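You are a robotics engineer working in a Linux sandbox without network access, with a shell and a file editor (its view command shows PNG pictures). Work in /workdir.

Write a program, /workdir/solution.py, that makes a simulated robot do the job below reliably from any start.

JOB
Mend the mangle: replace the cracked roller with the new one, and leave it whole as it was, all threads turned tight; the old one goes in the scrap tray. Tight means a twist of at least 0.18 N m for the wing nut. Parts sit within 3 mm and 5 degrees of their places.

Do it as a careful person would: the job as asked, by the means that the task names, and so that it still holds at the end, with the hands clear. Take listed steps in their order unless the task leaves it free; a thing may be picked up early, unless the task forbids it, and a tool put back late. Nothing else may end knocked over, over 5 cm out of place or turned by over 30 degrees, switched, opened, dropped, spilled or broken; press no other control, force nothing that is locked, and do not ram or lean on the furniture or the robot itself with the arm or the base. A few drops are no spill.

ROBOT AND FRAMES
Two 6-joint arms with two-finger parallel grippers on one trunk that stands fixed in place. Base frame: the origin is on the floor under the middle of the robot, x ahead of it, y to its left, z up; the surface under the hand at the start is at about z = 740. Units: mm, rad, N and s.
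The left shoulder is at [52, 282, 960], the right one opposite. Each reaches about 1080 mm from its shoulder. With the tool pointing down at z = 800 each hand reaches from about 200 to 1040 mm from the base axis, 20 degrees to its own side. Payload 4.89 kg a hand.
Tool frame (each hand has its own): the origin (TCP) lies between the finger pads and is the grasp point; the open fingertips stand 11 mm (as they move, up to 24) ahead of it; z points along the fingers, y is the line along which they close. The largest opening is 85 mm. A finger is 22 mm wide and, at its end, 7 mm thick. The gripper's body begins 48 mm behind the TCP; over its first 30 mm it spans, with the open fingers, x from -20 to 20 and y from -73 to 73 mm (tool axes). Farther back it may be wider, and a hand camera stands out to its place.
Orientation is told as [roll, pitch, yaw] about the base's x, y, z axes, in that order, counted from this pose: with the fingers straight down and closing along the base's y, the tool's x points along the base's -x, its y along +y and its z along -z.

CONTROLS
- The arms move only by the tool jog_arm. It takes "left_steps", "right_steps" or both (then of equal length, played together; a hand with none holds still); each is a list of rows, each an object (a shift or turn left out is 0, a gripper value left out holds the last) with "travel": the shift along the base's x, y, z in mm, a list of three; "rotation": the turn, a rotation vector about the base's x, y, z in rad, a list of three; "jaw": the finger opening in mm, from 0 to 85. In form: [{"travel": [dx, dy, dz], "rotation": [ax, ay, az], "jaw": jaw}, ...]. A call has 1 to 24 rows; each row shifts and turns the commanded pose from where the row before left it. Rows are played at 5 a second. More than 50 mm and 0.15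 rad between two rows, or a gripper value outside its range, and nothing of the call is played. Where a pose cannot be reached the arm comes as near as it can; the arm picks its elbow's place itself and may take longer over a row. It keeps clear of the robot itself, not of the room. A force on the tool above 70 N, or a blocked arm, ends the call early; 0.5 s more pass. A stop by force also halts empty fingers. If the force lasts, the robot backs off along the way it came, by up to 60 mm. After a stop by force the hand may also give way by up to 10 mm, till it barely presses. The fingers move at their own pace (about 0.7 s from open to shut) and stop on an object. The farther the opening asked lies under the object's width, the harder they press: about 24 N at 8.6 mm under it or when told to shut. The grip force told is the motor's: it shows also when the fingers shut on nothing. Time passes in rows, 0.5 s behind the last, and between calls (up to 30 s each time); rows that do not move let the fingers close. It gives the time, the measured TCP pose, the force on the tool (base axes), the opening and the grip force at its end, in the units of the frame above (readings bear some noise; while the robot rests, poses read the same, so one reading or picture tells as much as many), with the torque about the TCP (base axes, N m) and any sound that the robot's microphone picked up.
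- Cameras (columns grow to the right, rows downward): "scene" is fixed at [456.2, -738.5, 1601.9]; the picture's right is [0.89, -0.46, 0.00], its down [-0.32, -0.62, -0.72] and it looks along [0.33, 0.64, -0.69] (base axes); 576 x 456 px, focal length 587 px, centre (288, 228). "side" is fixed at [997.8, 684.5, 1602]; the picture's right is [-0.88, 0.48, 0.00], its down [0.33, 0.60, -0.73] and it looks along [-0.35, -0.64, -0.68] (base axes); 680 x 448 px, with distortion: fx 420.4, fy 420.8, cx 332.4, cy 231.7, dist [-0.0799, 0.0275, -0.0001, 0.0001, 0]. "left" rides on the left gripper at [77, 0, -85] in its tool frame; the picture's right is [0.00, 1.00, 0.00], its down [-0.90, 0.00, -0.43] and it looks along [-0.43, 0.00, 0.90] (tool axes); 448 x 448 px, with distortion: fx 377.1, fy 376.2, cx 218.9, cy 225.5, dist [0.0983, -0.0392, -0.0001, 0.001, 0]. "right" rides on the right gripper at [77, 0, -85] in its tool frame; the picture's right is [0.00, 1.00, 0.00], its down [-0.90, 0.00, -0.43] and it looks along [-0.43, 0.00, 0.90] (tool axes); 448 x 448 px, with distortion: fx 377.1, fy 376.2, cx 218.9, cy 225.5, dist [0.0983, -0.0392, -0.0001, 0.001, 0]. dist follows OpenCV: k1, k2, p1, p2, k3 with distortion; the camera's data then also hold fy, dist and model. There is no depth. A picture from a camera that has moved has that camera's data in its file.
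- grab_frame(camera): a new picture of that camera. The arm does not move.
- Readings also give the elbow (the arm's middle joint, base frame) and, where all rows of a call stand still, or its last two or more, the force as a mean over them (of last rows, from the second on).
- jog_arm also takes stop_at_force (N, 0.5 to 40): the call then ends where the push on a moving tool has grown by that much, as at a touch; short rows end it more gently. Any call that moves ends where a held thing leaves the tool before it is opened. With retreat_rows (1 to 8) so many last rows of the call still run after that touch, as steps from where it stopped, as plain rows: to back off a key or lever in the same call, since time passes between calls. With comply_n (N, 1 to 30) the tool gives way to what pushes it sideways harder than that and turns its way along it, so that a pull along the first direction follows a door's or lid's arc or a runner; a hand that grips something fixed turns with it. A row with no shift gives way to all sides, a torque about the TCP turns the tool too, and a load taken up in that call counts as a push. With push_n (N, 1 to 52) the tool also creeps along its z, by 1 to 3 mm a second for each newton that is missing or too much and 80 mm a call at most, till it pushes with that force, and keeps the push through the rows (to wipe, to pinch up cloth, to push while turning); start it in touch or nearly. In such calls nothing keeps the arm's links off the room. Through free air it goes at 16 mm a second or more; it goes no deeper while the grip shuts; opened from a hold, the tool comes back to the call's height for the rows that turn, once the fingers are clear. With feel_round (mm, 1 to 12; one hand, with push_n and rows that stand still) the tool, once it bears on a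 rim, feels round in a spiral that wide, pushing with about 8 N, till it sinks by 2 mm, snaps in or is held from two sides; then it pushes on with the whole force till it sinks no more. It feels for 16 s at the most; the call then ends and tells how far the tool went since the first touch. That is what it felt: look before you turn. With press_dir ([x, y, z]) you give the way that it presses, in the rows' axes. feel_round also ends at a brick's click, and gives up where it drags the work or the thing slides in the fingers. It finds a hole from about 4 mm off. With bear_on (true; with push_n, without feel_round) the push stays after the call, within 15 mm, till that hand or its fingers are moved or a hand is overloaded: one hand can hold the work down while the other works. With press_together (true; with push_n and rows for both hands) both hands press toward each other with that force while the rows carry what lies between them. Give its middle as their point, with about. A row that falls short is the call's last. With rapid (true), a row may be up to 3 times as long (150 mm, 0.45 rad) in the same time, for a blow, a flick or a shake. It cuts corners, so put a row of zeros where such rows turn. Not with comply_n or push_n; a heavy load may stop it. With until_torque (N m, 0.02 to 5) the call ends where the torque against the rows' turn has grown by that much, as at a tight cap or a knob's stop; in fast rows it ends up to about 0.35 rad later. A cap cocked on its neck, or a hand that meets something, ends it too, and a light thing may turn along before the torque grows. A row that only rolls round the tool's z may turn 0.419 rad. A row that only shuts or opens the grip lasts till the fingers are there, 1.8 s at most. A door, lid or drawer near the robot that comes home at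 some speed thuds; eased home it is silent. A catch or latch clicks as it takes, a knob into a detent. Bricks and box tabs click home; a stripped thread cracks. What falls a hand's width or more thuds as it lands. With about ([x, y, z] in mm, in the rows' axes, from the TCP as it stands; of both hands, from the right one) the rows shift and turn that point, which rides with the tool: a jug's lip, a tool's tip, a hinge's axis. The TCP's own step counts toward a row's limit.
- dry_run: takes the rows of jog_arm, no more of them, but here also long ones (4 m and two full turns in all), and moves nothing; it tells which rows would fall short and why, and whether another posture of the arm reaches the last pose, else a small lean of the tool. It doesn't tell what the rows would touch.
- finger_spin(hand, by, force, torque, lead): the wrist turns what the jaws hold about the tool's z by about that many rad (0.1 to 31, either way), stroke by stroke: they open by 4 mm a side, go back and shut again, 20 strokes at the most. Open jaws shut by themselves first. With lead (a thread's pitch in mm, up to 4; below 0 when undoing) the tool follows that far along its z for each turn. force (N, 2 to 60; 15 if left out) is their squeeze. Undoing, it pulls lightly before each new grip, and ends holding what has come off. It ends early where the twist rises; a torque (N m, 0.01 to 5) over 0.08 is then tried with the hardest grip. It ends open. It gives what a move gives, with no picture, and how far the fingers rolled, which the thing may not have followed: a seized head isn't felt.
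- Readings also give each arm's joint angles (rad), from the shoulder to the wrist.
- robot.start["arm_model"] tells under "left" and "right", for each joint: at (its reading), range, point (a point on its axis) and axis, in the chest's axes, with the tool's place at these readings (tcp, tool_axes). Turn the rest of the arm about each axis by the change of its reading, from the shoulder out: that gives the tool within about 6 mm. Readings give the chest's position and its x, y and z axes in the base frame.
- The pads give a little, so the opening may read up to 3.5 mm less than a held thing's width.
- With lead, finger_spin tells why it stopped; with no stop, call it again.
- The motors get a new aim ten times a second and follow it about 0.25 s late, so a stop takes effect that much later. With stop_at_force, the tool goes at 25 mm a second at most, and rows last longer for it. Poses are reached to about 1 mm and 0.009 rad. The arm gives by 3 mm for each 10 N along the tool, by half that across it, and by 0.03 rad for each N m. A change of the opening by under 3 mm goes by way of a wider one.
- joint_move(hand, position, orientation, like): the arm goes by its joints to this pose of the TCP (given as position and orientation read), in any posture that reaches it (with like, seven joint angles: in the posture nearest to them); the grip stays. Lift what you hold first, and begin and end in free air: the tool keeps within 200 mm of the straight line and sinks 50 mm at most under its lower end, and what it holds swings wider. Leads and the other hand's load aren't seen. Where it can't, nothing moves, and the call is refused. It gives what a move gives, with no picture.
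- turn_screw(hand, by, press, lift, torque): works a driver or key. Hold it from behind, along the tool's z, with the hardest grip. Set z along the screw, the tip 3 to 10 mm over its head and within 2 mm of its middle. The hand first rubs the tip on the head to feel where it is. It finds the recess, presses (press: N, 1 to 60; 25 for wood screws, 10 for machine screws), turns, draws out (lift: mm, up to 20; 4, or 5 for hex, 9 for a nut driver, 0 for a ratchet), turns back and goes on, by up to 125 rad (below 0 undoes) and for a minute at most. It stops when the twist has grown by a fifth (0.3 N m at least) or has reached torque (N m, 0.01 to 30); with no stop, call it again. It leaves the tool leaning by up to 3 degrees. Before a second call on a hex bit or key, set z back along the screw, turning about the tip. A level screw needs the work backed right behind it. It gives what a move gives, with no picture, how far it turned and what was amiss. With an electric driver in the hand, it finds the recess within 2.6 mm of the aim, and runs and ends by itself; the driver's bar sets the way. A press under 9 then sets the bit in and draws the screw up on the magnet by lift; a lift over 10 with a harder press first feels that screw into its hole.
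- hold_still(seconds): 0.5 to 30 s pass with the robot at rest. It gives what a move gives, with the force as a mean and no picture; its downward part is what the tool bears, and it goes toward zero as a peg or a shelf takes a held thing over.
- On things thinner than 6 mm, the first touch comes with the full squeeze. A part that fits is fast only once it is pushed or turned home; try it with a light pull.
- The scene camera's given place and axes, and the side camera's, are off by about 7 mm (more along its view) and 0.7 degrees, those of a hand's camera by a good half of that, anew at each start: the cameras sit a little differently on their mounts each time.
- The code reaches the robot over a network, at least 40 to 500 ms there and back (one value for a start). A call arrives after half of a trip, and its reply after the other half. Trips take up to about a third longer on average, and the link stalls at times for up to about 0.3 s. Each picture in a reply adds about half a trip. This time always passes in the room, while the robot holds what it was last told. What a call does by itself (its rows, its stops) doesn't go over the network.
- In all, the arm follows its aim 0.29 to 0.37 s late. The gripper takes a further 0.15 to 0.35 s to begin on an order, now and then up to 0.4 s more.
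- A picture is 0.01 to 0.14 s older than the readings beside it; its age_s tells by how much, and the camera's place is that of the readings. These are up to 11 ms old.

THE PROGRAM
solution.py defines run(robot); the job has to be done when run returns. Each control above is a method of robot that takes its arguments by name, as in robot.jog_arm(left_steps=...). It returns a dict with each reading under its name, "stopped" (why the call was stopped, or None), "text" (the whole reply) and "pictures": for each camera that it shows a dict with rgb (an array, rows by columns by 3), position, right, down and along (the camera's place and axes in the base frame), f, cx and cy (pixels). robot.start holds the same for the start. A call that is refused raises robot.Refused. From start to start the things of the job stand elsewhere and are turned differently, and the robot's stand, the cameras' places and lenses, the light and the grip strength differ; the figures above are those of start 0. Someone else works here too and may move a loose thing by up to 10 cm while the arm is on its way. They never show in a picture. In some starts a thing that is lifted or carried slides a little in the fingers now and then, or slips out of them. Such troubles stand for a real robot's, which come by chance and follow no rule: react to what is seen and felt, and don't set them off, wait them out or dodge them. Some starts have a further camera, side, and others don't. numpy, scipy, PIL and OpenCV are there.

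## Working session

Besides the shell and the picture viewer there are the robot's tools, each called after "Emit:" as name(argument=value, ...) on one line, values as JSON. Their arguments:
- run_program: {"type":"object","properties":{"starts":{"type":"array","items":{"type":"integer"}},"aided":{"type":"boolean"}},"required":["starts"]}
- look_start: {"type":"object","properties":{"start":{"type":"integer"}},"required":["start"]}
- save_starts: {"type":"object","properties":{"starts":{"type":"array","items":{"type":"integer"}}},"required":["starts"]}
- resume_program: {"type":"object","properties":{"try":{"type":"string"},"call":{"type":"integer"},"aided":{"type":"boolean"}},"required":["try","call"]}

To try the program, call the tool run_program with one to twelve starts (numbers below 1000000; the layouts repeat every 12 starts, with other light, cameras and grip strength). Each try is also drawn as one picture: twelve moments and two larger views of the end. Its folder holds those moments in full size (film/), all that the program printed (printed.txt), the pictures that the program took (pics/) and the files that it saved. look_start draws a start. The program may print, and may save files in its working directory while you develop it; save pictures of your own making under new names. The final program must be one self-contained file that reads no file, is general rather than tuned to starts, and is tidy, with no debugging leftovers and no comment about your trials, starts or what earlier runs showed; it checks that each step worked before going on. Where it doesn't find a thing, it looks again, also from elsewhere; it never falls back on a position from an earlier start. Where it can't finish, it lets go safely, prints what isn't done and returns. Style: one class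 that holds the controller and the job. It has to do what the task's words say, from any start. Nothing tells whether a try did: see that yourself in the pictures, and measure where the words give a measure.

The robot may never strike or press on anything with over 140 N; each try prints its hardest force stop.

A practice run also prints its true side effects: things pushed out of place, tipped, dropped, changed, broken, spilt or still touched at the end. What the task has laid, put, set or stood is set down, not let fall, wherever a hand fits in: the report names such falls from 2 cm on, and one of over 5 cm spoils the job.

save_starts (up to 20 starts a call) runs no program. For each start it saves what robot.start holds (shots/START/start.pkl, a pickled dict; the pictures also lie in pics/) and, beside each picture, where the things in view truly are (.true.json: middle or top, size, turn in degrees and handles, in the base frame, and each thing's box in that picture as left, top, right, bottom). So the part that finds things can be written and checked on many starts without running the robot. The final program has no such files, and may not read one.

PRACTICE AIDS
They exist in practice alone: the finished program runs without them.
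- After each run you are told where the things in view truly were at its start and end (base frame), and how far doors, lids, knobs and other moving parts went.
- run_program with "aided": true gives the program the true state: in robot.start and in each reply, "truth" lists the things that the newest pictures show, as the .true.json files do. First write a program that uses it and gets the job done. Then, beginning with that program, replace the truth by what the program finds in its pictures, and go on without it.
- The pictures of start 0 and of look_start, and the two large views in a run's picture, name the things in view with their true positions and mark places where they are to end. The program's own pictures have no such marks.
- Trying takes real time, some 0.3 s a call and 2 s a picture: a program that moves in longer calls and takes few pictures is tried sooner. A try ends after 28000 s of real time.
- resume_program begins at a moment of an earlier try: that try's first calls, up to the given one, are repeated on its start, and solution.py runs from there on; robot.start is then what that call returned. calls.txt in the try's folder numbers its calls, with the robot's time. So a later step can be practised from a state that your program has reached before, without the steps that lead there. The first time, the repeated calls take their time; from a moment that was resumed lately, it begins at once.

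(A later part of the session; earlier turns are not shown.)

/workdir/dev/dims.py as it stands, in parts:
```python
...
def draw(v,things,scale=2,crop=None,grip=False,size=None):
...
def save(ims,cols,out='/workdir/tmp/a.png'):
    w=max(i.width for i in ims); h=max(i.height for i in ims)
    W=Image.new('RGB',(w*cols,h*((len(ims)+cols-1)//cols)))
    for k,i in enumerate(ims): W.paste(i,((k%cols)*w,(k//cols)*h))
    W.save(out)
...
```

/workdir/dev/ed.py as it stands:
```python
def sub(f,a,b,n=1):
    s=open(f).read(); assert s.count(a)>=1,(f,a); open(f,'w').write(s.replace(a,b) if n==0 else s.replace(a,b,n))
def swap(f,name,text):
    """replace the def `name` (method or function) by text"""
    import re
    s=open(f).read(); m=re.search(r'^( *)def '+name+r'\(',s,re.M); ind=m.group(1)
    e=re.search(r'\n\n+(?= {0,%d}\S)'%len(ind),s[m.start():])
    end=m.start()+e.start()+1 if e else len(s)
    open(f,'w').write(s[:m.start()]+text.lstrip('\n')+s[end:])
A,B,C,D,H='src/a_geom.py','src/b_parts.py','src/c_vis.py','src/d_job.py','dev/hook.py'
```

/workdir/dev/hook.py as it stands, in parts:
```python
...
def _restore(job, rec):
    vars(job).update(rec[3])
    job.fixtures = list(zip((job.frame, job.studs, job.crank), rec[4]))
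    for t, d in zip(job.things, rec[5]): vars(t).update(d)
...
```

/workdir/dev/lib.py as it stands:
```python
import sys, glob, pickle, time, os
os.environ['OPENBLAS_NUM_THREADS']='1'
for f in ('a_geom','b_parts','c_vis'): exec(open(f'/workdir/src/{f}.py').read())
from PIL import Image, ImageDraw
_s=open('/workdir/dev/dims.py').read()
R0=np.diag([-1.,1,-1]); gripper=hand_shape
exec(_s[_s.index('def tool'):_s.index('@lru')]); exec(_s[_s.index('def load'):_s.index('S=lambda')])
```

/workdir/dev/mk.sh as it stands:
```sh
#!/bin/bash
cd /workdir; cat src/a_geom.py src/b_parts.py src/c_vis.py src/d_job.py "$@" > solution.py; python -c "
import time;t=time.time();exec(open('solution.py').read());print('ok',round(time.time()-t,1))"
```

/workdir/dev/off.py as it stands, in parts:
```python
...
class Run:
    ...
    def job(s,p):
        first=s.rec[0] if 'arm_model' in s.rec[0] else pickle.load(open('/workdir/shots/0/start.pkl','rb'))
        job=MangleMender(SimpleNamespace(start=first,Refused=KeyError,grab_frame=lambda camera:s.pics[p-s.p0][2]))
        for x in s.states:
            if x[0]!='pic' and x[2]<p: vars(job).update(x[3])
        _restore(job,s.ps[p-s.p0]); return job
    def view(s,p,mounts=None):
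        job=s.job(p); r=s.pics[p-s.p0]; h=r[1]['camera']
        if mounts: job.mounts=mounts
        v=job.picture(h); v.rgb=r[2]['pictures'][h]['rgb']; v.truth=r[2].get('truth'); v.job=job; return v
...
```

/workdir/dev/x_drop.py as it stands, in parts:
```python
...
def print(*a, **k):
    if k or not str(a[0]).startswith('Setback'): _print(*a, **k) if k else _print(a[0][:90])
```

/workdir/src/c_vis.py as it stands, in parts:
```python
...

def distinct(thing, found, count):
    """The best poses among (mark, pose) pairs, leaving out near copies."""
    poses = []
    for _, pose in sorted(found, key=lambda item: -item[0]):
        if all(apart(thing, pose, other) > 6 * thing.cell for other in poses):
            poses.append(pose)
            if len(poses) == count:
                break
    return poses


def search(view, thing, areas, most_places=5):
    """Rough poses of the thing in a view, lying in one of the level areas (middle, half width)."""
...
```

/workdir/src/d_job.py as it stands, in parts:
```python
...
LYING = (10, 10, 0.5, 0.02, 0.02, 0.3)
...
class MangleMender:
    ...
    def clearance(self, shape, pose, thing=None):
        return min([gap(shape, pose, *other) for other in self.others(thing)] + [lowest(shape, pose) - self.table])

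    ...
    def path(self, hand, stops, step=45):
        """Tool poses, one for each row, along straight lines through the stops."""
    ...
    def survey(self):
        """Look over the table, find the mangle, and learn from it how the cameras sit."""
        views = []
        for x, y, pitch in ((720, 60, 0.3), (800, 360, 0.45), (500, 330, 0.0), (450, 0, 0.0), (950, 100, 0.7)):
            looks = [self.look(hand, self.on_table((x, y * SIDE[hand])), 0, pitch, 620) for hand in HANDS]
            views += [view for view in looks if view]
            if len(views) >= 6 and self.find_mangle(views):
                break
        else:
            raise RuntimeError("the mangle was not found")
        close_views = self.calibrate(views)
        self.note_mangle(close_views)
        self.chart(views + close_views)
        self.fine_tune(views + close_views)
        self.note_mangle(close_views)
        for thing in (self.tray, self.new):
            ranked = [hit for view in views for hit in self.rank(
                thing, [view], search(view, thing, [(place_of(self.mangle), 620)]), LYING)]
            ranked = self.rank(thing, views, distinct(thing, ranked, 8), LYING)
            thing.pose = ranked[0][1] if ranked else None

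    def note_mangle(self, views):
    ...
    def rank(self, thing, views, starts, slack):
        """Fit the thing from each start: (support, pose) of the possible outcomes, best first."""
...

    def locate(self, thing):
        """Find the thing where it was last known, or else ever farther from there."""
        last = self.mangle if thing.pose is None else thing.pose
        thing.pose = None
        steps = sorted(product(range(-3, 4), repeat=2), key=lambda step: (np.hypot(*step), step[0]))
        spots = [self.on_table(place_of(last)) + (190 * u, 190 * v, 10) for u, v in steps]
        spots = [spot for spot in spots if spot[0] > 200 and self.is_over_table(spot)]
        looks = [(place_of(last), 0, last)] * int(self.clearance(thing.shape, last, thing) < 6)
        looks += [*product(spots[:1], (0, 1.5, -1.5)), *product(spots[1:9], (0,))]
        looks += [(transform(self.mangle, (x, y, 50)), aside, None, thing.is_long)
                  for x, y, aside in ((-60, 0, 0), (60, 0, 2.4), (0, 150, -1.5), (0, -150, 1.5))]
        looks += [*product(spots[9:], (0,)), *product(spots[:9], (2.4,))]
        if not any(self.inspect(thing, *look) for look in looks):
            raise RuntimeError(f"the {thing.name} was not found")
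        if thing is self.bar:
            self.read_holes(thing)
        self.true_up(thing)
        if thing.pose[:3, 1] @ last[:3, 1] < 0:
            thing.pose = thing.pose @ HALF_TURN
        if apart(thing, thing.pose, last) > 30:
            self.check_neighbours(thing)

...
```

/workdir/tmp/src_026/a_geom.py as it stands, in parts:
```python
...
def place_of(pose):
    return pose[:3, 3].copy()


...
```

View /workdir/tmp/a.png

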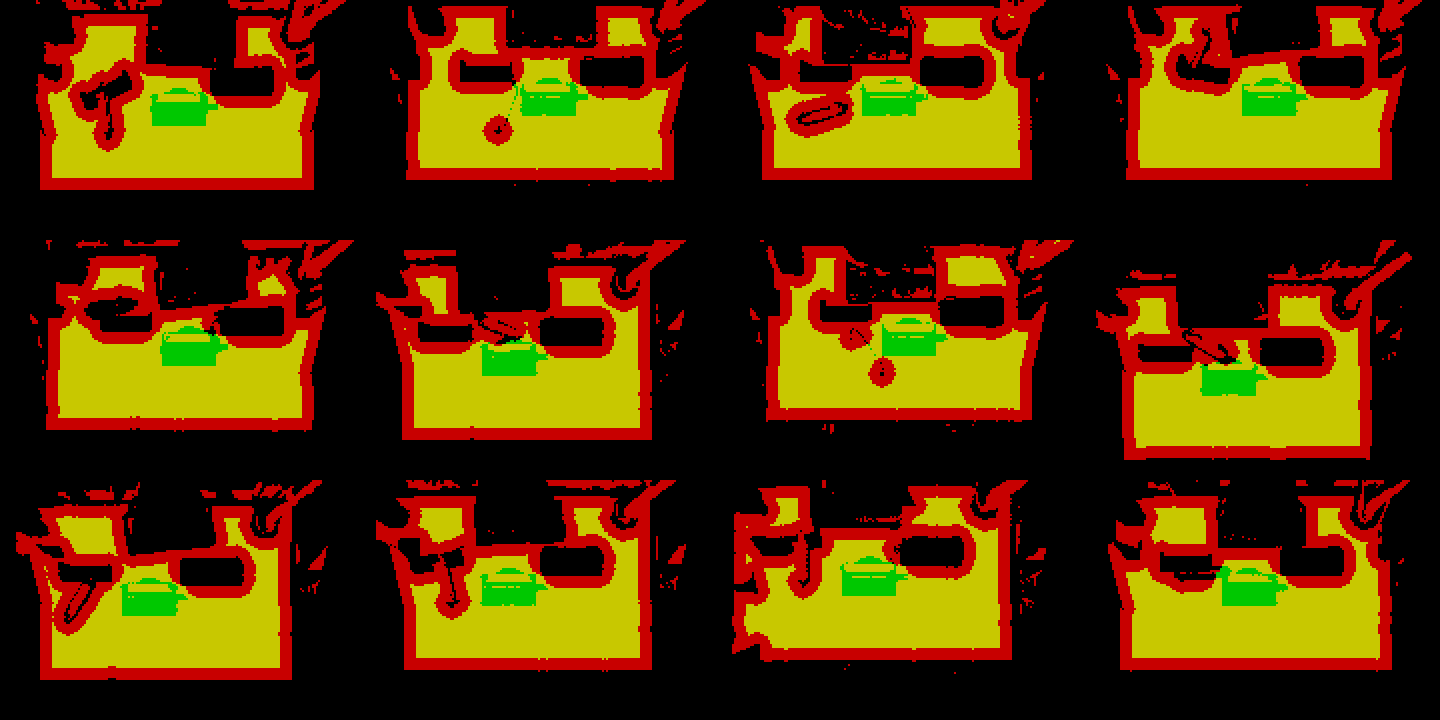

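```bash
cd /workdir && dev/lg 026_start74 "see_to new roller" 0 60 1 | grep -E "rank p[0-9]+ [23] |locate new" | cut -c1-110 | head -30; for s in 72 73 75 77 78 79 80 81 82 83; do dev/lg 026_start$s "see_to new roller" 0 5 1 | grep -B4 -m1 "locate new" | grep -v see_to | cut -c1-70 | tr '\n' ';'; echo; done; dev/lg 025_start64 "see_to new roller" 0 70 1 | grep -E "rank p[0-9]+ [23] |locate new" | cut -c1-60 | head -30
```

```text
817s c348 p50 locate new roller [718.0, 373.7, 760.9] yaw104.8 tilt0.0  sup 0.69
rank p56 2 [(0.61, [794, 52, 844], 47), (0.61, [794, 52, 844], 14), (0.46, [796, 51, 841], 14)]
903s c384 p56 locate new roller [794.4, 52.2, 844.2] yaw89.9 tilt0.1  sup 0.13
rank p75 2 [(0.63, [794, 53, 901], 4), (0.61, [794, 52, 901], 4), (0.6, [794, 53, 901], 3)]
rank p55 1 [(0.77, [727, 364, 763], 4), (0.75, [727, 364, 763], 4)];836s c366 p55 locate new roller [726.6, 363.5, 762.7] yaw-173.7 tilt4.;
rank p50 1 [(0.8, [748, 163, 760], 2), (0.8, [748, 163, 760], 2)];760s c346 p50 locate new roller [748.2, 163.4, 760.7] yaw160.4 tilt0.0;
rank p50 1 [(0.86, [1001, 303, 762], 1), (0.77, [1002, 303, 762], 2)];701s c341 p50 locate new roller [1001.1, 303.2, 761.3] yaw155.9 tilt0.;
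rank p51 1 [(0.81, [850, 205, 761], 1), (0.81, [850, 205, 761], 1)];735s c350 p51 locate new roller [850.3, 204.9, 760.6] yaw-111.2 tilt0.;
rank p55 1 [(0.76, [721, 158, 760], 2), (0.33, [723, 155, 760], 2)];716s c359 p55 locate new roller [721.2, 157.6, 760.1] yaw-144.1 tilt1.;
rank p55 1 [(0.77, [753, 266, 761], 1), (0.77, [753, 266, 761], 1)];855s c365 p55 locate new roller [753.1, 266.5, 760.9] yaw-120.1 tilt0.;
rank p52 1 [(0.78, [692, 486, 761], 2), (0.78, [692, 486, 761], 2)];718s c357 p52 locate new roller [692.0, 486.5, 760.9] yaw147.2 tilt0.0;
rank p55 1 [(0.8, [775, 452, 761], 5), (0.8, [775, 452, 761], 4)];871s c377 p55 locate new roller [775.4, 451.9, 761.1] yaw-166.4 tilt4.;
rank p52 1 [(0.87, [880, 469, 761], 4), (0.86, [880, 469, 761], 4)];703s c357 p52 locate new roller [880.3, 469.1, 760.9] yaw179.5 tilt4.3;
rank p50 1 [(0.79, [816, 290, 760], 1), (0.79, [816, 290, 760], 1)];702s c353 p50 locate new roller [815.9, 290.1, 760.0] yaw92.7 tilt0.0 ;
876s c407 p62 locate new roller [940.4, 333.5, 760.6] yaw100
rank p66 2 [(0.66, [1017, 331, 761], 14), (0.66, [1017, 331,
925s c432 p66 locate new roller [1017.3, 331.1, 760.6] yaw96
rank p72 2 [(0.65, [745, -49, 841], 21), (0.62, [745, -50, 8
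1000s c466 p72 locate new roller [744.7, -49.0, 841.4] yaw90
rank p88 2 [(0.88, [744, -163, 869], 1)]
```

```bash
cd /workdir && cat dev/lg; dev/lg 025_start64 "see_to new roller" 0 8 1 | cut -c1-150; dev/lg 026_start74 "see_to new roller" 0 3 1 | cut -c1-150; sed -n 152,174p runs/026_start76/log.txt | cut -c1-140
```

```text
#!/bin/bash
# dev/lg RUN PATTERN BEFORE AFTER [max]
grep -v "force on the tool changed" /workdir/runs/$1/log.txt | sed 's/cpu[0-9]* //; s/; the commanded pose[^[]*/ /; s/^ *//; s/(1 is at the shoulder)//' | grep -m${5:-1} -B$3 -A$4 "$2" | cut -c1-${W:-170}
== 868s c403 p61 see_to new roller put_in
rank p62 1 [(0.71, [940, 334, 760], 1), (0.71, [940, 333, 760], 1)]
876s c407 p62 locate new roller [940.4, 333.5, 760.6] yaw100.0 tilt0.0 err [-0.6, 0.5, -0.4] true yaw-80.0 tilt0 sup 0.71
876s c409 p62 plan new roller ('left', 42, '[940.4, 333.5, 770.6] yaw10.0 tilt180.0', '->', '[744.0, -49.9, 852.6] yaw0.1 tilt180.0')
887s c413 p63 confirm new roller [940.7, 333.4, 760.6] yaw100.2 tilt0.0 err [-0.3, 0.4, -0.4] true yaw-80.0 tilt0 sup 0.85
895s c417 p64 confirm new roller [940.7, 333.3, 760.6] yaw100.2 tilt0.0 err [-0.3, 0.3, -0.4] true yaw-80.0 tilt0 sup 0.96
899s c419 p64 close_in new roller [940.7, 333.3, 760.6] yaw100.2 tilt0.0 
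901s c420 p64 lift new roller [939.5, 332.0, 769.3] yaw100.6 tilt0.3 
stop 421 left  ['heard: thud'] [907.9, 269.3, 982.0] op 62.1 F [-0.1, 0.3, 0.9]
== 810s c344 p49 see_to new roller put_in
rank p50 1 [(0.69, [718, 374, 761], 2), (0.69, [718, 374, 761], 2)]
817s c348 p50 locate new roller [718.0, 373.7, 760.9] yaw104.8 tilt0.0  sup 0.69
817s c350 p50 plan new roller ('left', 42, '[718.0, 373.7, 770.9] yaw14.8 tilt180.0', '->', '[793.9, 50.0, 852.9] yaw-0.1 tilt180.0')
      rank p78 2 [(0.47, [874, -359, 762], 1), (0.44, [873, -360, 764], 10), (0.31, [873, -360, 765], 4)]
      rank p79 3 [(0.39, [874, -360, 760], 2), (0.39, [874, -360, 761], 3), (0.39, [874, -360, 760], 1)]
      rank p80 1 [(0.46, [987, -102, 760], 1), (0.46, [988, -102, 759], 3), (0.45, [978, -47, 762], 6)]
      rank p81 2 [(0.46, [987, -90, 759], 10), (0.45, [986, -93, 761], 9), (0.42, [987, -101, 760], 7)]
      rank p82 3 [(0.41, [987, -90, 758], 5), (0.39, [977, -97, 772], 7), (0.37, [986, -85, 759], 11)]
      rank p83 2 [(0.37, [981, -55, 760], 7), (0.36, [982, -54, 759], 6), (0.36, [983, -54, 758], 3)]
      rank p84 1 [(0.37, [707, -76, 882], 5), (0.36, [623, -55, 863], 65), (0.35, [681, -126, 968], 5)]
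      rank p85 1 [(0.72, [944, -6, 838], 52), (0.6, [943, -6, 840], 45), (0.57, [949, 14, 829], 40)]
      rank p86 2 [(0.52, [944, -6, 838], 52), (0.52, [944, -7, 840], 53), (0.5, [944, -3, 841], 52)]
      rank p87 3 [(0.36, [934, -16, 857], 60), (0.35, [933, -17, 857], 54), (0.34, [934, -17, 858], 52)]
      rank p88 2 [(0.38, [963, 18, 843], 55), (0.38, [964, 18, 843], 45), (0.35, [976, 32, 825], 62)]
      rank p89 1 [(0.64, [922, 278, 850], 64), (0.48, [748, -57, 898], 19), (0.45, [748, -51, 910], 14)]
      rank p90 2 [(0.33, [946, 306, 760], 7)]
      rank p91 2 []
      rank p92 1 [(0.51, [743, -52, 895], 4), (0.51, [743, -52, 870], 16), (0.5, [743, -53, 885], 7)]
      rank p93 2 [(0.34, [743, -47, 865], 12), (0.33, [743, -50, 865], 11)]
      rank p94 2 []
      rank p95 1 [(0.95, [874, -359, 760], 3), (0.94, [874, -359, 760], 2)]
      rank p96 2 [(0.89, [874, -360, 765], 5), (0.89, [874, -360, 765], 4), (0.87, [874, -360, 765], 3)]
      rank p97 1 [(0.73, [878, -360, 740], 3), (0.57, [874, -359, 740], 4)]
      rank p98 1 [(0.9, [873, -360, 766], 0), (0.9, [873, -360, 766], 0)]
    1036s c508 p98 cpu212 locate new roller [873.7, -359.6, 764.6] yaw-90.3 tilt0.1  sup 0.90
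    1036s c508 p98 cpu213 plan new roller None
```

```bash
cd /workdir && export OMP_NUM_THREADS=1 && python - <<'E'
exec(open('dev/ed.py').read())
sub(D,'''            ranked = [hit for view in views for hit in self.rank(
                thing, [view], search(view, thing, [(place_of(self.mangle), 620)]), LYING)]
            ranked = self.rank(thing, views, distinct(thing, ranked, 8), LYING)
            thing.pose = ranked[0][1] if ranked else None
''','''            self.locate(thing, self.leads(thing, views))

    def leads(self, thing, views):
        """The likeliest poses of a thing on the table, as far as views from afar can tell."""
        hits = [hit for view in views
                for hit in self.rank(thing, [view], search(view, thing, [(place_of(self.mangle), 620)]), LYING)]
        return distinct(thing, self.rank(thing, views, distinct(thing, hits, 12, 40), LYING), 6, 120)
''')
sub(C,'''def distinct(thing, found, count):
    """The best poses among (mark, pose) pairs, leaving out near copies."""''','''def distinct(thing, found, count, spacing=None):
    """The best poses among (mark, pose) pairs, leaving out near copies."""''')
sub(C,"> 6 * thing.cell for other in poses):","> (spacing or 6 * thing.cell) for other in poses):")
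sub(D,'''    def locate(self, thing):
        """Find the thing where it was last known, or else ever farther from there."""''','''    def locate(self, thing, leads=()):
        """Find the thing at one of the leads or where it was last known, or else ever farther from there."""''')
sub(D,'''        looks = [(place_of(last), 0, last)] * int(self.clearance(thing.shape, last, thing) < 6)
''','''        looks = [(place_of(lead), 0, lead) for lead in leads or [last] if self.clearance(thing.shape, lead, thing) < 6]
''')
E
cat > dev/t_survey.py <<'E'
exec(open('/workdir/dev/off.py').read())
from multiprocessing import Pool
def one(s):
    r=Run(s); x=next(x for x in r.states if x[0]=='see_to'); job=r.job(x[2]+1); _restore(job,x)
    views=[r.view(p,job.mounts) for p in range(1,7)]; out=f'{s}'
    job.new.pose=job.tray.pose=None
    for thing in (job.tray,job.new):
        l=job.leads(thing,views); thing.pose=l[0]; out+=' | '+' '.join(f'{p[:2,3].round()}{job.clearance(thing.shape,p,thing):.0f}' for p in l)
    return out
print('\n'.join(Pool(2).map(one,[os.path.basename(d) for p in sys.argv[1:] for d in sorted(glob.glob(f'runs/{p}'))])))
E
time python dev/t_survey.py '026_start7[3467]' 025_start64 023_start52 022_start40 021_start40; awk 'length>120{print FILENAME": "FNR}' src/*; python -m pyflakes --version
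```

```text
026_start73 | [ 924. -361.]-3 | [748. 163.]-1 [1230.   78.]-2 [1084. -166.]-1 [ 366. -348.]-0 [1173. -245.]-0 [1165.  -92.]-2
026_start74 | [ 924. -260.]-3 [ 923. -131.]-1 | [1288. -164.]-1 [1287. -371.]-0 [718. 373.]-2 [997.  72.]-0 [1154.  348.]-2 [998. 241.]-1
026_start76 | [ 874. -360.]-4 | [1224. -135.]-3 [941. 333.]0 [1004. -227.]-1 [1179. -151.]-1 [1047.   -6.]0 [1154. -291.]-0
026_start77 | [ 824. -161.]-3 [808. -38.]-5 | [850. 204.]-0 [1090.  369.]-1 [963.  64.]-5 [271. 338.]-0 [1061.  211.]-0 [1143.  152.]-4
025_start64 | [ 874. -360.]-3 | [940. 333.]-1 [1218. -154.]-0 [1004. -226.]-2 [1048.   -4.]-5 [1201. -145.]-1 [1184. -288.]-1
023_start52 | [ 875. -360.]-3 | [1222. -153.]-1 [941. 333.]-0 [1001. -200.]-0 [ 318. -386.]-1 [1017.  -21.]-1 [1153. -292.]-1
022_start40 | [ 875. -360.]-5 | [944. 333.]-0 [1223. -137.]-5 [1001. -200.]-0 [1148. -160.]-0 [1004.  -78.]-1 [1152. -290.]-1
021_start40 | [ 875. -360.]-4 | [944. 333.]-0 [1226. -136.]-5 [1001. -199.]-2 [1185. -287.]-1 [1048.   -4.]-2 [1238.  165.]-0
real	2m46.080s
user	5m12.341s
sys	0m1.248s
python3.13: No module named pyflakes
```

```bash
cd /workdir && dev/mk.sh dev/hook.py
```

```text
ok 0.8
```

Emit:
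run_program(starts=[84,85,86,87,88,89,90,91,92,93,94,95])

```text
start 84: the program ran to its end; ended at 1367 s after 728 calls; force stops 0; side effects: none; picture: runs/027_start84/film.png
truly, at the start (base frame, mm): new roller middle [727.0, 363.0, 765.0], turned 6.0 degrees; bearing block middle [744.0, 112.0, 870.0], turned -90.0 degrees; bearing block middle [744.0, -112.0, 870.0], turned -90.0 degrees; leaf spring middle [744.0, 0.0, 902.0], turned -90.0 degrees; top bar middle [744.0, 0.0, 923.0], turned -90.0 degrees; wing nut middle [726.0, 112.0, 942.0], turned -90.0 degrees; wing nut middle [762.0, -112.0, 942.0], turned -90.0 degrees; cracked roller middle [744.0, 0.0, 843.0], turned -90.0 degrees; scrap top [874.0, -310.0, 744.0], turned -90.0 degrees; mangle crank middle [744.0, -9.0, 798.0], turned to 0.0 degrees (shut 0.0, open 360.0)
truly, at the end (base frame, mm): new roller middle [743.0, 0.0, 842.0], turned -90.0 degrees; bearing block middle [745.0, 111.0, 869.0], turned -90.0 degrees; bearing block middle [745.0, -112.0, 869.0], turned -90.0 degrees; leaf spring middle [744.0, 0.0, 901.0], turned -90.0 degrees; top bar middle [744.0, -1.0, 923.0], turned -90.0 degrees; wing nut middle [726.0, 112.0, 942.0], turned 39.0 degrees; wing nut middle [762.0, -112.0, 942.0], turned -114.0 degrees; cracked roller middle [875.0, -311.0, 765.0], turned -90.0 degrees; scrap top [874.0, -310.0, 744.0], turned -90.0 degrees
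truly, parts that move: mangle crank turns from 0 (shut) to 360 (open) degrees: 0 at the start, 0 to 0 on the way, 0 at the end
The mangle is mended.

start 85: the program ran to its end; ended at 1361 s after 701 calls; force stops 0; side effects: none; picture: runs/027_start85/film.png
truly, at the start (base frame, mm): new roller middle [749.0, 163.0, 761.0], turned -20.0 degrees; bearing block middle [794.0, 62.0, 870.0], turned -90.0 degrees; bearing block middle [794.0, -162.0, 870.0], turned -90.0 degrees; leaf spring middle [794.0, -50.0, 902.0], turned -90.0 degrees; top bar middle [794.0, -50.0, 923.0], turned -90.0 degrees; wing nut middle [776.0, 62.0, 942.0], turned -90.0 degrees; wing nut middle [812.0, -162.0, 942.0], turned -90.0 degrees; cracked roller middle [794.0, -50.0, 843.0], turned -90.0 degrees; scrap top [924.0, -360.0, 744.0], turned -90.0 degrees
truly, at the end (base frame, mm): new roller middle [795.0, -50.0, 842.0], turned -90.0 degrees; bearing block middle [795.0, 63.0, 869.0], turned -90.0 degrees; bearing block middle [795.0, -162.0, 869.0], turned -90.0 degrees; leaf spring middle [794.0, -51.0, 901.0], turned -90.0 degrees; top bar middle [794.0, -50.0, 923.0], turned -90.0 degrees; wing nut middle [776.0, 62.0, 942.0], turned 38.0 degrees; wing nut middle [812.0, -162.0, 942.0], turned -116.0 degrees; cracked roller middle [923.0, -359.0, 765.0], turned -89.0 degrees; scrap top [924.0, -360.0, 744.0], turned -90.0 degrees
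truly, parts that move: mangle crank turns from 0 (shut) to 360 (open) degrees: 0 at the start, 0 to 0 on the way, 0 at the end
The mangle is mended.

start 86: the program ran to its end; ended at 1450 s after 697 calls; force stops 0; side effects: none; picture: runs/027_start86/film.png
truly, at the start (base frame, mm): new roller middle [718.0, 373.0, 761.0], turned 105.0 degrees; bearing block middle [794.0, 162.0, 870.0], turned -90.0 degrees; bearing block middle [794.0, -62.0, 870.0], turned -90.0 degrees; leaf spring middle [794.0, 50.0, 902.0], turned -90.0 degrees; top bar middle [794.0, 50.0, 923.0], turned -90.0 degrees; wing nut middle [776.0, 162.0, 942.0], turned -90.0 degrees; wing nut middle [812.0, -62.0, 942.0], turned -90.0 degrees; cracked roller middle [794.0, 50.0, 843.0], turned -90.0 degrees; scrap top [924.0, -260.0, 744.0], turned -90.0 degrees
truly, at the end (base frame, mm): new roller middle [793.0, 50.0, 843.0], turned 90.0 degrees; bearing block middle [795.0, 162.0, 870.0], turned -90.0 degrees; bearing block middle [795.0, -62.0, 870.0], turned -90.0 degrees; leaf spring middle [794.0, 50.0, 902.0], turned -90.0 degrees; top bar middle [794.0, 50.0, 923.0], turned -90.0 degrees; wing nut middle [776.0, 162.0, 942.0], turned 45.0 degrees; wing nut middle [812.0, -62.0, 942.0], turned -108.0 degrees; cracked roller middle [926.0, -260.0, 765.0], turned -90.0 degrees; scrap top [924.0, -260.0, 744.0], turned -90.0 degrees
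truly, parts that move: mangle crank turns from 0 (shut) to 360 (open) degrees: 0 at the start, 0 to 0 on the way, 0 at the end
Setback: the bearing block slipped.
The mangle is mended.

start 87: the program ran to its end; ended at 1497 s after 703 calls; force stops 0; side effects: none; picture: runs/027_start87/film.png
truly, at the start (base frame, mm): new roller middle [1000.0, 303.0, 765.0], turned -24.0 degrees; bearing block middle [794.0, 62.0, 870.0], turned -90.0 degrees; bearing block middle [794.0, -162.0, 870.0], turned -90.0 degrees; leaf spring middle [794.0, -50.0, 902.0], turned -90.0 degrees; top bar middle [794.0, -50.0, 923.0], turned -90.0 degrees; wing nut middle [776.0, 62.0, 942.0], turned -90.0 degrees; wing nut middle [812.0, -162.0, 942.0], turned -90.0 degrees; cracked roller middle [794.0, -50.0, 843.0], turned -90.0 degrees; scrap top [924.0, -360.0, 744.0], turned -90.0 degrees
truly, at the end (base frame, mm): new roller middle [793.0, -50.0, 842.0], turned -90.0 degrees; bearing block middle [794.0, 62.0, 869.0], turned -90.0 degrees; bearing block middle [795.0, -162.0, 869.0], turned -90.0 degrees; leaf spring middle [794.0, -51.0, 901.0], turned -90.0 degrees; top bar middle [793.0, -50.0, 923.0], turned -90.0 degrees; wing nut middle [776.0, 62.0, 942.0], turned 35.0 degrees; wing nut middle [812.0, -162.0, 942.0], turned -117.0 degrees; cracked roller middle [924.0, -358.0, 765.0], turned -91.0 degrees; scrap top [924.0, -360.0, 744.0], turned -90.0 degrees
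truly, parts that move: mangle crank turns from 0 (shut) to 360 (open) degrees: 0 at the start, 0 to 0 on the way, 0 at the end
The mangle is mended.

start 88: the program ran to its end; ended at 1586 s after 713 calls; force stops 0; side effects: none; picture: runs/027_start88/film.png
truly, at the start (base frame, mm): new roller middle [941.0, 333.0, 761.0], turned -80.0 degrees; bearing block middle [744.0, 62.0, 870.0], turned -90.0 degrees; bearing block middle [744.0, -162.0, 870.0], turned -90.0 degrees; leaf spring middle [744.0, -50.0, 902.0], turned -90.0 degrees; top bar middle [744.0, -50.0, 923.0], turned -90.0 degrees; wing nut middle [726.0, 62.0, 942.0], turned -90.0 degrees; wing nut middle [762.0, -162.0, 942.0], turned -90.0 degrees; cracked roller middle [744.0, -50.0, 843.0], turned -90.0 degrees; scrap top [874.0, -360.0, 744.0], turned -90.0 degrees
truly, at the end (base frame, mm): new roller middle [745.0, -50.0, 842.0], turned -90.0 degrees; bearing block middle [744.0, 61.0, 869.0], turned -90.0 degrees; bearing block middle [744.0, -162.0, 869.0], turned -90.0 degrees; leaf spring middle [743.0, -51.0, 901.0], turned -90.0 degrees; top bar middle [744.0, -50.0, 923.0], turned -90.0 degrees; wing nut middle [726.0, 62.0, 942.0], turned 36.0 degrees; wing nut middle [762.0, -162.0, 942.0], turned -119.0 degrees; cracked roller middle [871.0, -361.0, 765.0], turned -90.0 degrees; scrap top [874.0, -360.0, 744.0], turned -90.0 degrees
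truly, parts that move: mangle crank turns from 0 (shut) to 360 (open) degrees: 0 at the start, 0 to 0 on the way, 0 at the end
Setback: the wing nut is no longer where it was.
The mangle is mended.

start 89: the program ran to its end; ended at 1677 s after 809 calls; force stops 0; side effects: none; picture: runs/027_start89/film.png
truly, at the start (base frame, mm): new roller middle [850.0, 205.0, 761.0], turned -111.0 degrees; bearing block middle [694.0, 262.0, 870.0], turned -90.0 degrees; bearing block middle [694.0, 38.0, 870.0], turned -90.0 degrees; leaf spring middle [694.0, 150.0, 902.0], turned -90.0 degrees; top bar middle [694.0, 150.0, 923.0], turned -90.0 degrees; wing nut middle [676.0, 262.0, 942.0], turned -90.0 degrees; wing nut middle [712.0, 38.0, 942.0], turned -90.0 degrees; cracked roller middle [694.0, 150.0, 843.0], turned -90.0 degrees; scrap top [824.0, -160.0, 744.0], turned -90.0 degrees; mangle crank middle [694.0, 141.0, 798.0], turned to 0.0 degrees (shut 0.0, open 360.0)
truly, at the end (base frame, mm): new roller middle [695.0, 150.0, 842.0], turned -90.0 degrees; bearing block middle [694.0, 262.0, 869.0], turned -90.0 degrees; bearing block middle [694.0, 39.0, 869.0], turned -90.0 degrees; leaf spring middle [694.0, 150.0, 901.0], turned -90.0 degrees; top bar middle [694.0, 151.0, 923.0], turned -90.0 degrees; wing nut middle [676.0, 262.0, 942.0], turned 52.0 degrees; wing nut middle [712.0, 38.0, 942.0], turned -102.0 degrees; cracked roller middle [819.0, -161.0, 765.0], turned -90.0 degrees; scrap top [824.0, -160.0, 744.0], turned -90.0 degrees
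truly, parts that move: mangle crank turns from 0 (shut) to 360 (open) degrees: 0 at the start, 0 to 0 on the way, 0 at the end
Setback: the leaf spring is no longer where it was.
Setback: something is in the way at the leaf spring.
Setback: something is in the way at the leaf spring.
The mangle is mended.

start 90: the program ran to its end; ended at 1830 s after 882 calls; force stops 0; side effects: none; picture: runs/027_start90/film.png
truly, at the start (base frame, mm): new roller middle [724.0, 155.0, 761.0], turned 35.0 degrees; bearing block middle [794.0, 62.0, 870.0], turned -90.0 degrees; bearing block middle [794.0, -162.0, 870.0], turned -90.0 degrees; leaf spring middle [794.0, -50.0, 902.0], turned -90.0 degrees; top bar middle [794.0, -50.0, 923.0], turned -90.0 degrees; wing nut middle [776.0, 62.0, 942.0], turned -90.0 degrees; wing nut middle [812.0, -162.0, 942.0], turned -90.0 degrees; cracked roller middle [794.0, -50.0, 843.0], turned -90.0 degrees; scrap top [924.0, -360.0, 744.0], turned -90.0 degrees
truly, at the end (base frame, mm): new roller middle [794.0, -50.0, 842.0], turned 90.0 degrees; bearing block middle [795.0, 61.0, 869.0], turned -90.0 degrees; bearing block middle [795.0, -162.0, 869.0], turned -90.0 degrees; leaf spring middle [794.0, -51.0, 901.0], turned -90.0 degrees; top bar middle [795.0, -50.0, 923.0], turned -90.0 degrees; wing nut middle [776.0, 62.0, 942.0], turned -140.0 degrees; wing nut middle [812.0, -162.0, 942.0], turned -113.0 degrees; cracked roller middle [929.0, -359.0, 765.0], turned -90.0 degrees; scrap top [924.0, -360.0, 744.0], turned -90.0 degrees
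truly, parts that move: mangle crank turns from 0 (shut) to 360 (open) degrees: 0 at the start, 0 to 0 on the way, 0 at the end
Setback: the bearing block slipped.
Setback: the wing nut slipped.
Setback: the wing nut slipped.
Setback: the wing nut is no longer where it was.
Setback: the wing nut slipped.
Setback: the wing nut slipped.
The mangle is mended.

start 91: the program ran to its end; ended at 1372 s after 714 calls; force stops 0; side effects: none; picture: runs/027_start91/film.png
truly, at the start (base frame, mm): new roller middle [754.0, 267.0, 761.0], turned 60.0 degrees; bearing block middle [594.0, 262.0, 870.0], turned -90.0 degrees; bearing block middle [594.0, 38.0, 870.0], turned -90.0 degrees; leaf spring middle [594.0, 150.0, 902.0], turned -90.0 degrees; top bar middle [594.0, 150.0, 923.0], turned -90.0 degrees; wing nut middle [576.0, 262.0, 942.0], turned -90.0 degrees; wing nut middle [612.0, 38.0, 942.0], turned -90.0 degrees; cracked roller middle [594.0, 150.0, 843.0], turned -90.0 degrees; scrap top [724.0, -160.0, 744.0], turned -90.0 degrees; mangle crank middle [594.0, 141.0, 798.0], turned to 0.0 degrees (shut 0.0, open 360.0)
truly, at the end (base frame, mm): new roller middle [594.0, 148.0, 843.0], turned 90.0 degrees; bearing block middle [593.0, 263.0, 870.0], turned -90.0 degrees; bearing block middle [593.0, 38.0, 870.0], turned -90.0 degrees; leaf spring middle [593.0, 150.0, 902.0], turned -90.0 degrees; top bar middle [594.0, 149.0, 923.0], turned -90.0 degrees; wing nut middle [576.0, 262.0, 942.0], turned 54.0 degrees; wing nut middle [612.0, 38.0, 942.0], turned -96.0 degrees; cracked roller middle [722.0, -160.0, 765.0], turned -90.0 degrees; scrap top [724.0, -160.0, 744.0], turned -90.0 degrees
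truly, parts that move: mangle crank turns from 0 (shut) to 360 (open) degrees: 0 at the start, 0 to 0 on the way, 0 at the end
Setback: the bearing block is no longer where it was.
The mangle is mended.

start 92: the program ran to its end; ended at 1529 s after 726 calls; force stops 0; side effects: none; picture: runs/027_start92/film.png
truly, at the start (base frame, mm): new roller middle [692.0, 486.0, 761.0], turned -32.0 degrees; bearing block middle [694.0, 262.0, 870.0], turned -90.0 degrees; bearing block middle [694.0, 38.0, 870.0], turned -90.0 degrees; leaf spring middle [694.0, 150.0, 902.0], turned -90.0 degrees; top bar middle [694.0, 150.0, 923.0], turned -90.0 degrees; wing nut middle [676.0, 262.0, 942.0], turned -90.0 degrees; wing nut middle [712.0, 38.0, 942.0], turned -90.0 degrees; cracked roller middle [694.0, 150.0, 843.0], turned -90.0 degrees; scrap top [824.0, -160.0, 744.0], turned -90.0 degrees; mangle crank middle [694.0, 141.0, 798.0], turned to 0.0 degrees (shut 0.0, open 360.0)
truly, at the end (base frame, mm): new roller middle [694.0, 150.0, 843.0], turned -90.0 degrees; bearing block middle [694.0, 262.0, 870.0], turned -90.0 degrees; bearing block middle [695.0, 38.0, 870.0], turned -90.0 degrees; leaf spring middle [695.0, 151.0, 902.0], turned -90.0 degrees; top bar middle [694.0, 150.0, 923.0], turned -90.0 degrees; wing nut middle [676.0, 262.0, 942.0], turned 52.0 degrees; wing nut middle [712.0, 38.0, 942.0], turned -100.0 degrees; cracked roller middle [821.0, -160.0, 765.0], turned -90.0 degrees; scrap top [824.0, -160.0, 744.0], turned -90.0 degrees
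truly, parts that move: mangle crank turns from 0 (shut) to 360 (open) degrees: 0 at the start, 0 to 0 on the way, 0 at the end
Setback: the bearing block is no longer where it was.
The mangle is mended.

start 93: the program ran to its end; ended at 1447 s after 751 calls; force stops 0; side effects: none; picture: runs/027_start93/film.png
truly, at the start (base frame, mm): new roller middle [776.0, 452.0, 764.0], turned -166.0 degrees; bearing block middle [744.0, 262.0, 870.0], turned -90.0 degrees; bearing block middle [744.0, 38.0, 870.0], turned -90.0 degrees; leaf spring middle [744.0, 150.0, 902.0], turned -90.0 degrees; top bar middle [744.0, 150.0, 923.0], turned -90.0 degrees; wing nut middle [726.0, 262.0, 942.0], turned -90.0 degrees; wing nut middle [762.0, 38.0, 942.0], turned -90.0 degrees; cracked roller middle [744.0, 150.0, 843.0], turned -90.0 degrees; scrap top [874.0, -160.0, 744.0], turned -90.0 degrees; mangle crank middle [744.0, 141.0, 798.0], turned to 0.0 degrees (shut 0.0, open 360.0)
truly, at the end (base frame, mm): new roller middle [744.0, 148.0, 843.0], turned -90.0 degrees; bearing block middle [744.0, 37.0, 870.0], turned -90.0 degrees; leaf spring middle [743.0, 150.0, 902.0], turned -90.0 degrees; top bar middle [744.0, 150.0, 923.0], turned -90.0 degrees; wing nut middle [726.0, 262.0, 942.0], turned 52.0 degrees; wing nut middle [762.0, 38.0, 942.0], turned -102.0 degrees; cracked roller middle [868.0, -162.0, 765.0], turned -90.0 degrees; scrap top [873.0, -160.0, 744.0], turned -90.0 degrees
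truly, parts that move: mangle crank turns from 0 (shut) to 360 (open) degrees: 0 at the start, 0 to 0 on the way, 0 at the end
Setback: the bearing block is no longer where it was.
The mangle is mended.

start 94: the program ran to its end; ended at 1521 s after 756 calls; force stops 0; side effects: none; picture: runs/027_start94/film.png
truly, at the start (base frame, mm): new roller middle [880.0, 469.0, 764.0], turned 0.0 degrees; bearing block middle [794.0, 262.0, 870.0], turned -90.0 degrees; bearing block middle [794.0, 38.0, 870.0], turned -90.0 degrees; leaf spring middle [794.0, 150.0, 902.0], turned -90.0 degrees; top bar middle [794.0, 150.0, 923.0], turned -90.0 degrees; wing nut middle [776.0, 262.0, 942.0], turned -90.0 degrees; wing nut middle [812.0, 38.0, 942.0], turned -90.0 degrees; cracked roller middle [794.0, 150.0, 843.0], turned -90.0 degrees; scrap top [924.0, -160.0, 744.0], turned -90.0 degrees
truly, at the end (base frame, mm): new roller middle [794.0, 150.0, 842.0], turned -90.0 degrees; bearing block middle [795.0, 262.0, 869.0], turned -90.0 degrees; bearing block middle [795.0, 39.0, 869.0], turned -90.0 degrees; top bar middle [793.0, 149.0, 923.0], turned -90.0 degrees; wing nut middle [776.0, 262.0, 942.0], turned 52.0 degrees; wing nut middle [812.0, 38.0, 942.0], turned 37.0 degrees; cracked roller middle [920.0, -161.0, 765.0], turned -90.0 degrees; scrap top [924.0, -160.0, 744.0], turned -90.0 degrees
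truly, parts that move: mangle crank turns from 0 (shut) to 360 (open) degrees: 0 at the start, 0 to 0 on the way, 0 at the end
Setback: the bearing block slipped.
Setback: the leaf spring slipped.
Setback: the top bar slipped.
The mangle is mended.

start 95: the program ran to its end; ended at 1336 s after 710 calls; force stops 0; side effects: none; picture: runs/027_start95/film.png
truly, at the start (base frame, mm): new roller middle [817.0, 290.0, 760.0], turned 93.0 degrees; bearing block middle [744.0, 162.0, 870.0], turned -90.0 degrees; bearing block middle [744.0, -62.0, 870.0], turned -90.0 degrees; leaf spring middle [744.0, 50.0, 902.0], turned -90.0 degrees; top bar middle [744.0, 50.0, 923.0], turned -90.0 degrees; wing nut middle [726.0, 162.0, 942.0], turned -90.0 degrees; wing nut middle [762.0, -62.0, 942.0], turned -90.0 degrees; cracked roller middle [744.0, 50.0, 843.0], turned -90.0 degrees; scrap top [874.0, -260.0, 744.0], turned -90.0 degrees
truly, at the end (base frame, mm): new roller middle [745.0, 51.0, 842.0], turned 90.0 degrees; bearing block middle [745.0, 161.0, 869.0], turned -90.0 degrees; bearing block middle [745.0, -62.0, 869.0], turned -90.0 degrees; leaf spring middle [745.0, 50.0, 901.0], turned -90.0 degrees; top bar middle [744.0, 49.0, 923.0], turned -90.0 degrees; wing nut middle [726.0, 162.0, 942.0], turned 46.0 degrees; wing nut middle [762.0, -62.0, 942.0], turned -110.0 degrees; cracked roller middle [872.0, -260.0, 765.0], turned -90.0 degrees; scrap top [874.0, -260.0, 744.0], turned -90.0 degrees
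truly, parts that move: mangle crank turns from 0 (shut) to 360 (open) degrees: 0 at the start, 0 to 0 on the way, 0 at the end
Setback: the leaf spring is no longer where it was.
The mangle is mended.
```

```bash
cd /workdir && export OMP_NUM_THREADS=1 && cp -r src tmp/src_027 && cat dev/ends.py; grep -E "locate (bearing|leaf)" runs/027_start93/log.txt | tail -5; grep -E "locate (leaf|top)" runs/027_start94/log.txt | tail -5; cat > dev/t_last.py <<'E'
exec(open('/workdir/dev/off.py').read())
ims=[]
for n in sys.argv[1:]:
    r=Run(n); L=open(r.dir+'/log.txt').read().split('\n'); import re
    ps=[int(re.search(r' p(\d+) ',l).group(1)) for l in L if 'measure_load wing' in l]
    for p in (ps[0]-1,ps[-1]-1,r.ps[-1][2]-2):
        v=r.view(p); im=draw(v,[],1); ImageDraw.Draw(im).text((3,3),f'{n} p{p} {v.hand}',fill=(255,0,0)); ims.append(im)
save(ims,3)
E
python dev/t_last.py 027_start93 027_start94
```

```text
import sys,glob
from PIL import Image, ImageDraw
run=sys.argv[1]; ss=sys.argv[2:]
ims=[]
for s in ss:
    im=Image.open(sorted(glob.glob(f'/workdir/runs/{run}_start{s}/film/*.png'))[-1]).convert('RGB'); im=im.resize((480,480*im.height//im.width)); ImageDraw.Draw(im).text((4,4),s,fill=(255,0,0)); ims.append(im)
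w,h=ims[0].size; c=3 if len(ims)<10 else 4; out=Image.new('RGB',(w*min(c,len(ims)),h*((len(ims)+c-1)//c)))
for i,im in enumerate(ims): out.paste(im,(i%c*w,i//c*h))
out.save('/workdir/tmp/a.png')
    886s c448 p71 cpu122 locate bearing block [562.4, -89.2, 759.2] yaw90.9 tilt0.0  sup 0.88
    903s c460 p74 cpu128 locate bearing block [620.7, -70.6, 759.2] yaw92.6 tilt0.0  sup 0.20
    950s c488 p79 cpu130 locate bearing block [743.6, 37.7, 870.1] yaw90.1 tilt1.1  sup 0.77
    953s c491 p80 cpu130 locate leaf spring [590.9, 149.8, 753.4] yaw89.8 tilt0.0  sup 0.68
    994s c517 p85 cpu132 locate leaf spring [743.0, 150.5, 902.3] yaw90.1 tilt2.0  sup 0.66
    990s c488 p78 cpu130 locate leaf spring [623.8, 149.7, 753.1] yaw92.7 tilt0.0  sup 0.22
    1033s c513 p83 cpu132 locate leaf spring [793.9, 149.4, 902.0] yaw89.7 tilt1.4  sup 0.73
    1036s c516 p84 cpu133 locate top bar [530.3, 150.6, 748.1] yaw89.9 tilt0.0  sup 0.96
    1074s c538 p88 cpu140 locate top bar [526.8, 152.3, 748.1] yaw88.0 tilt0.0  sup 0.16
    1118s c565 p93 cpu142 locate top bar [793.2, 149.4, 922.8] yaw90.2 tilt1.4  sup 0.77
```

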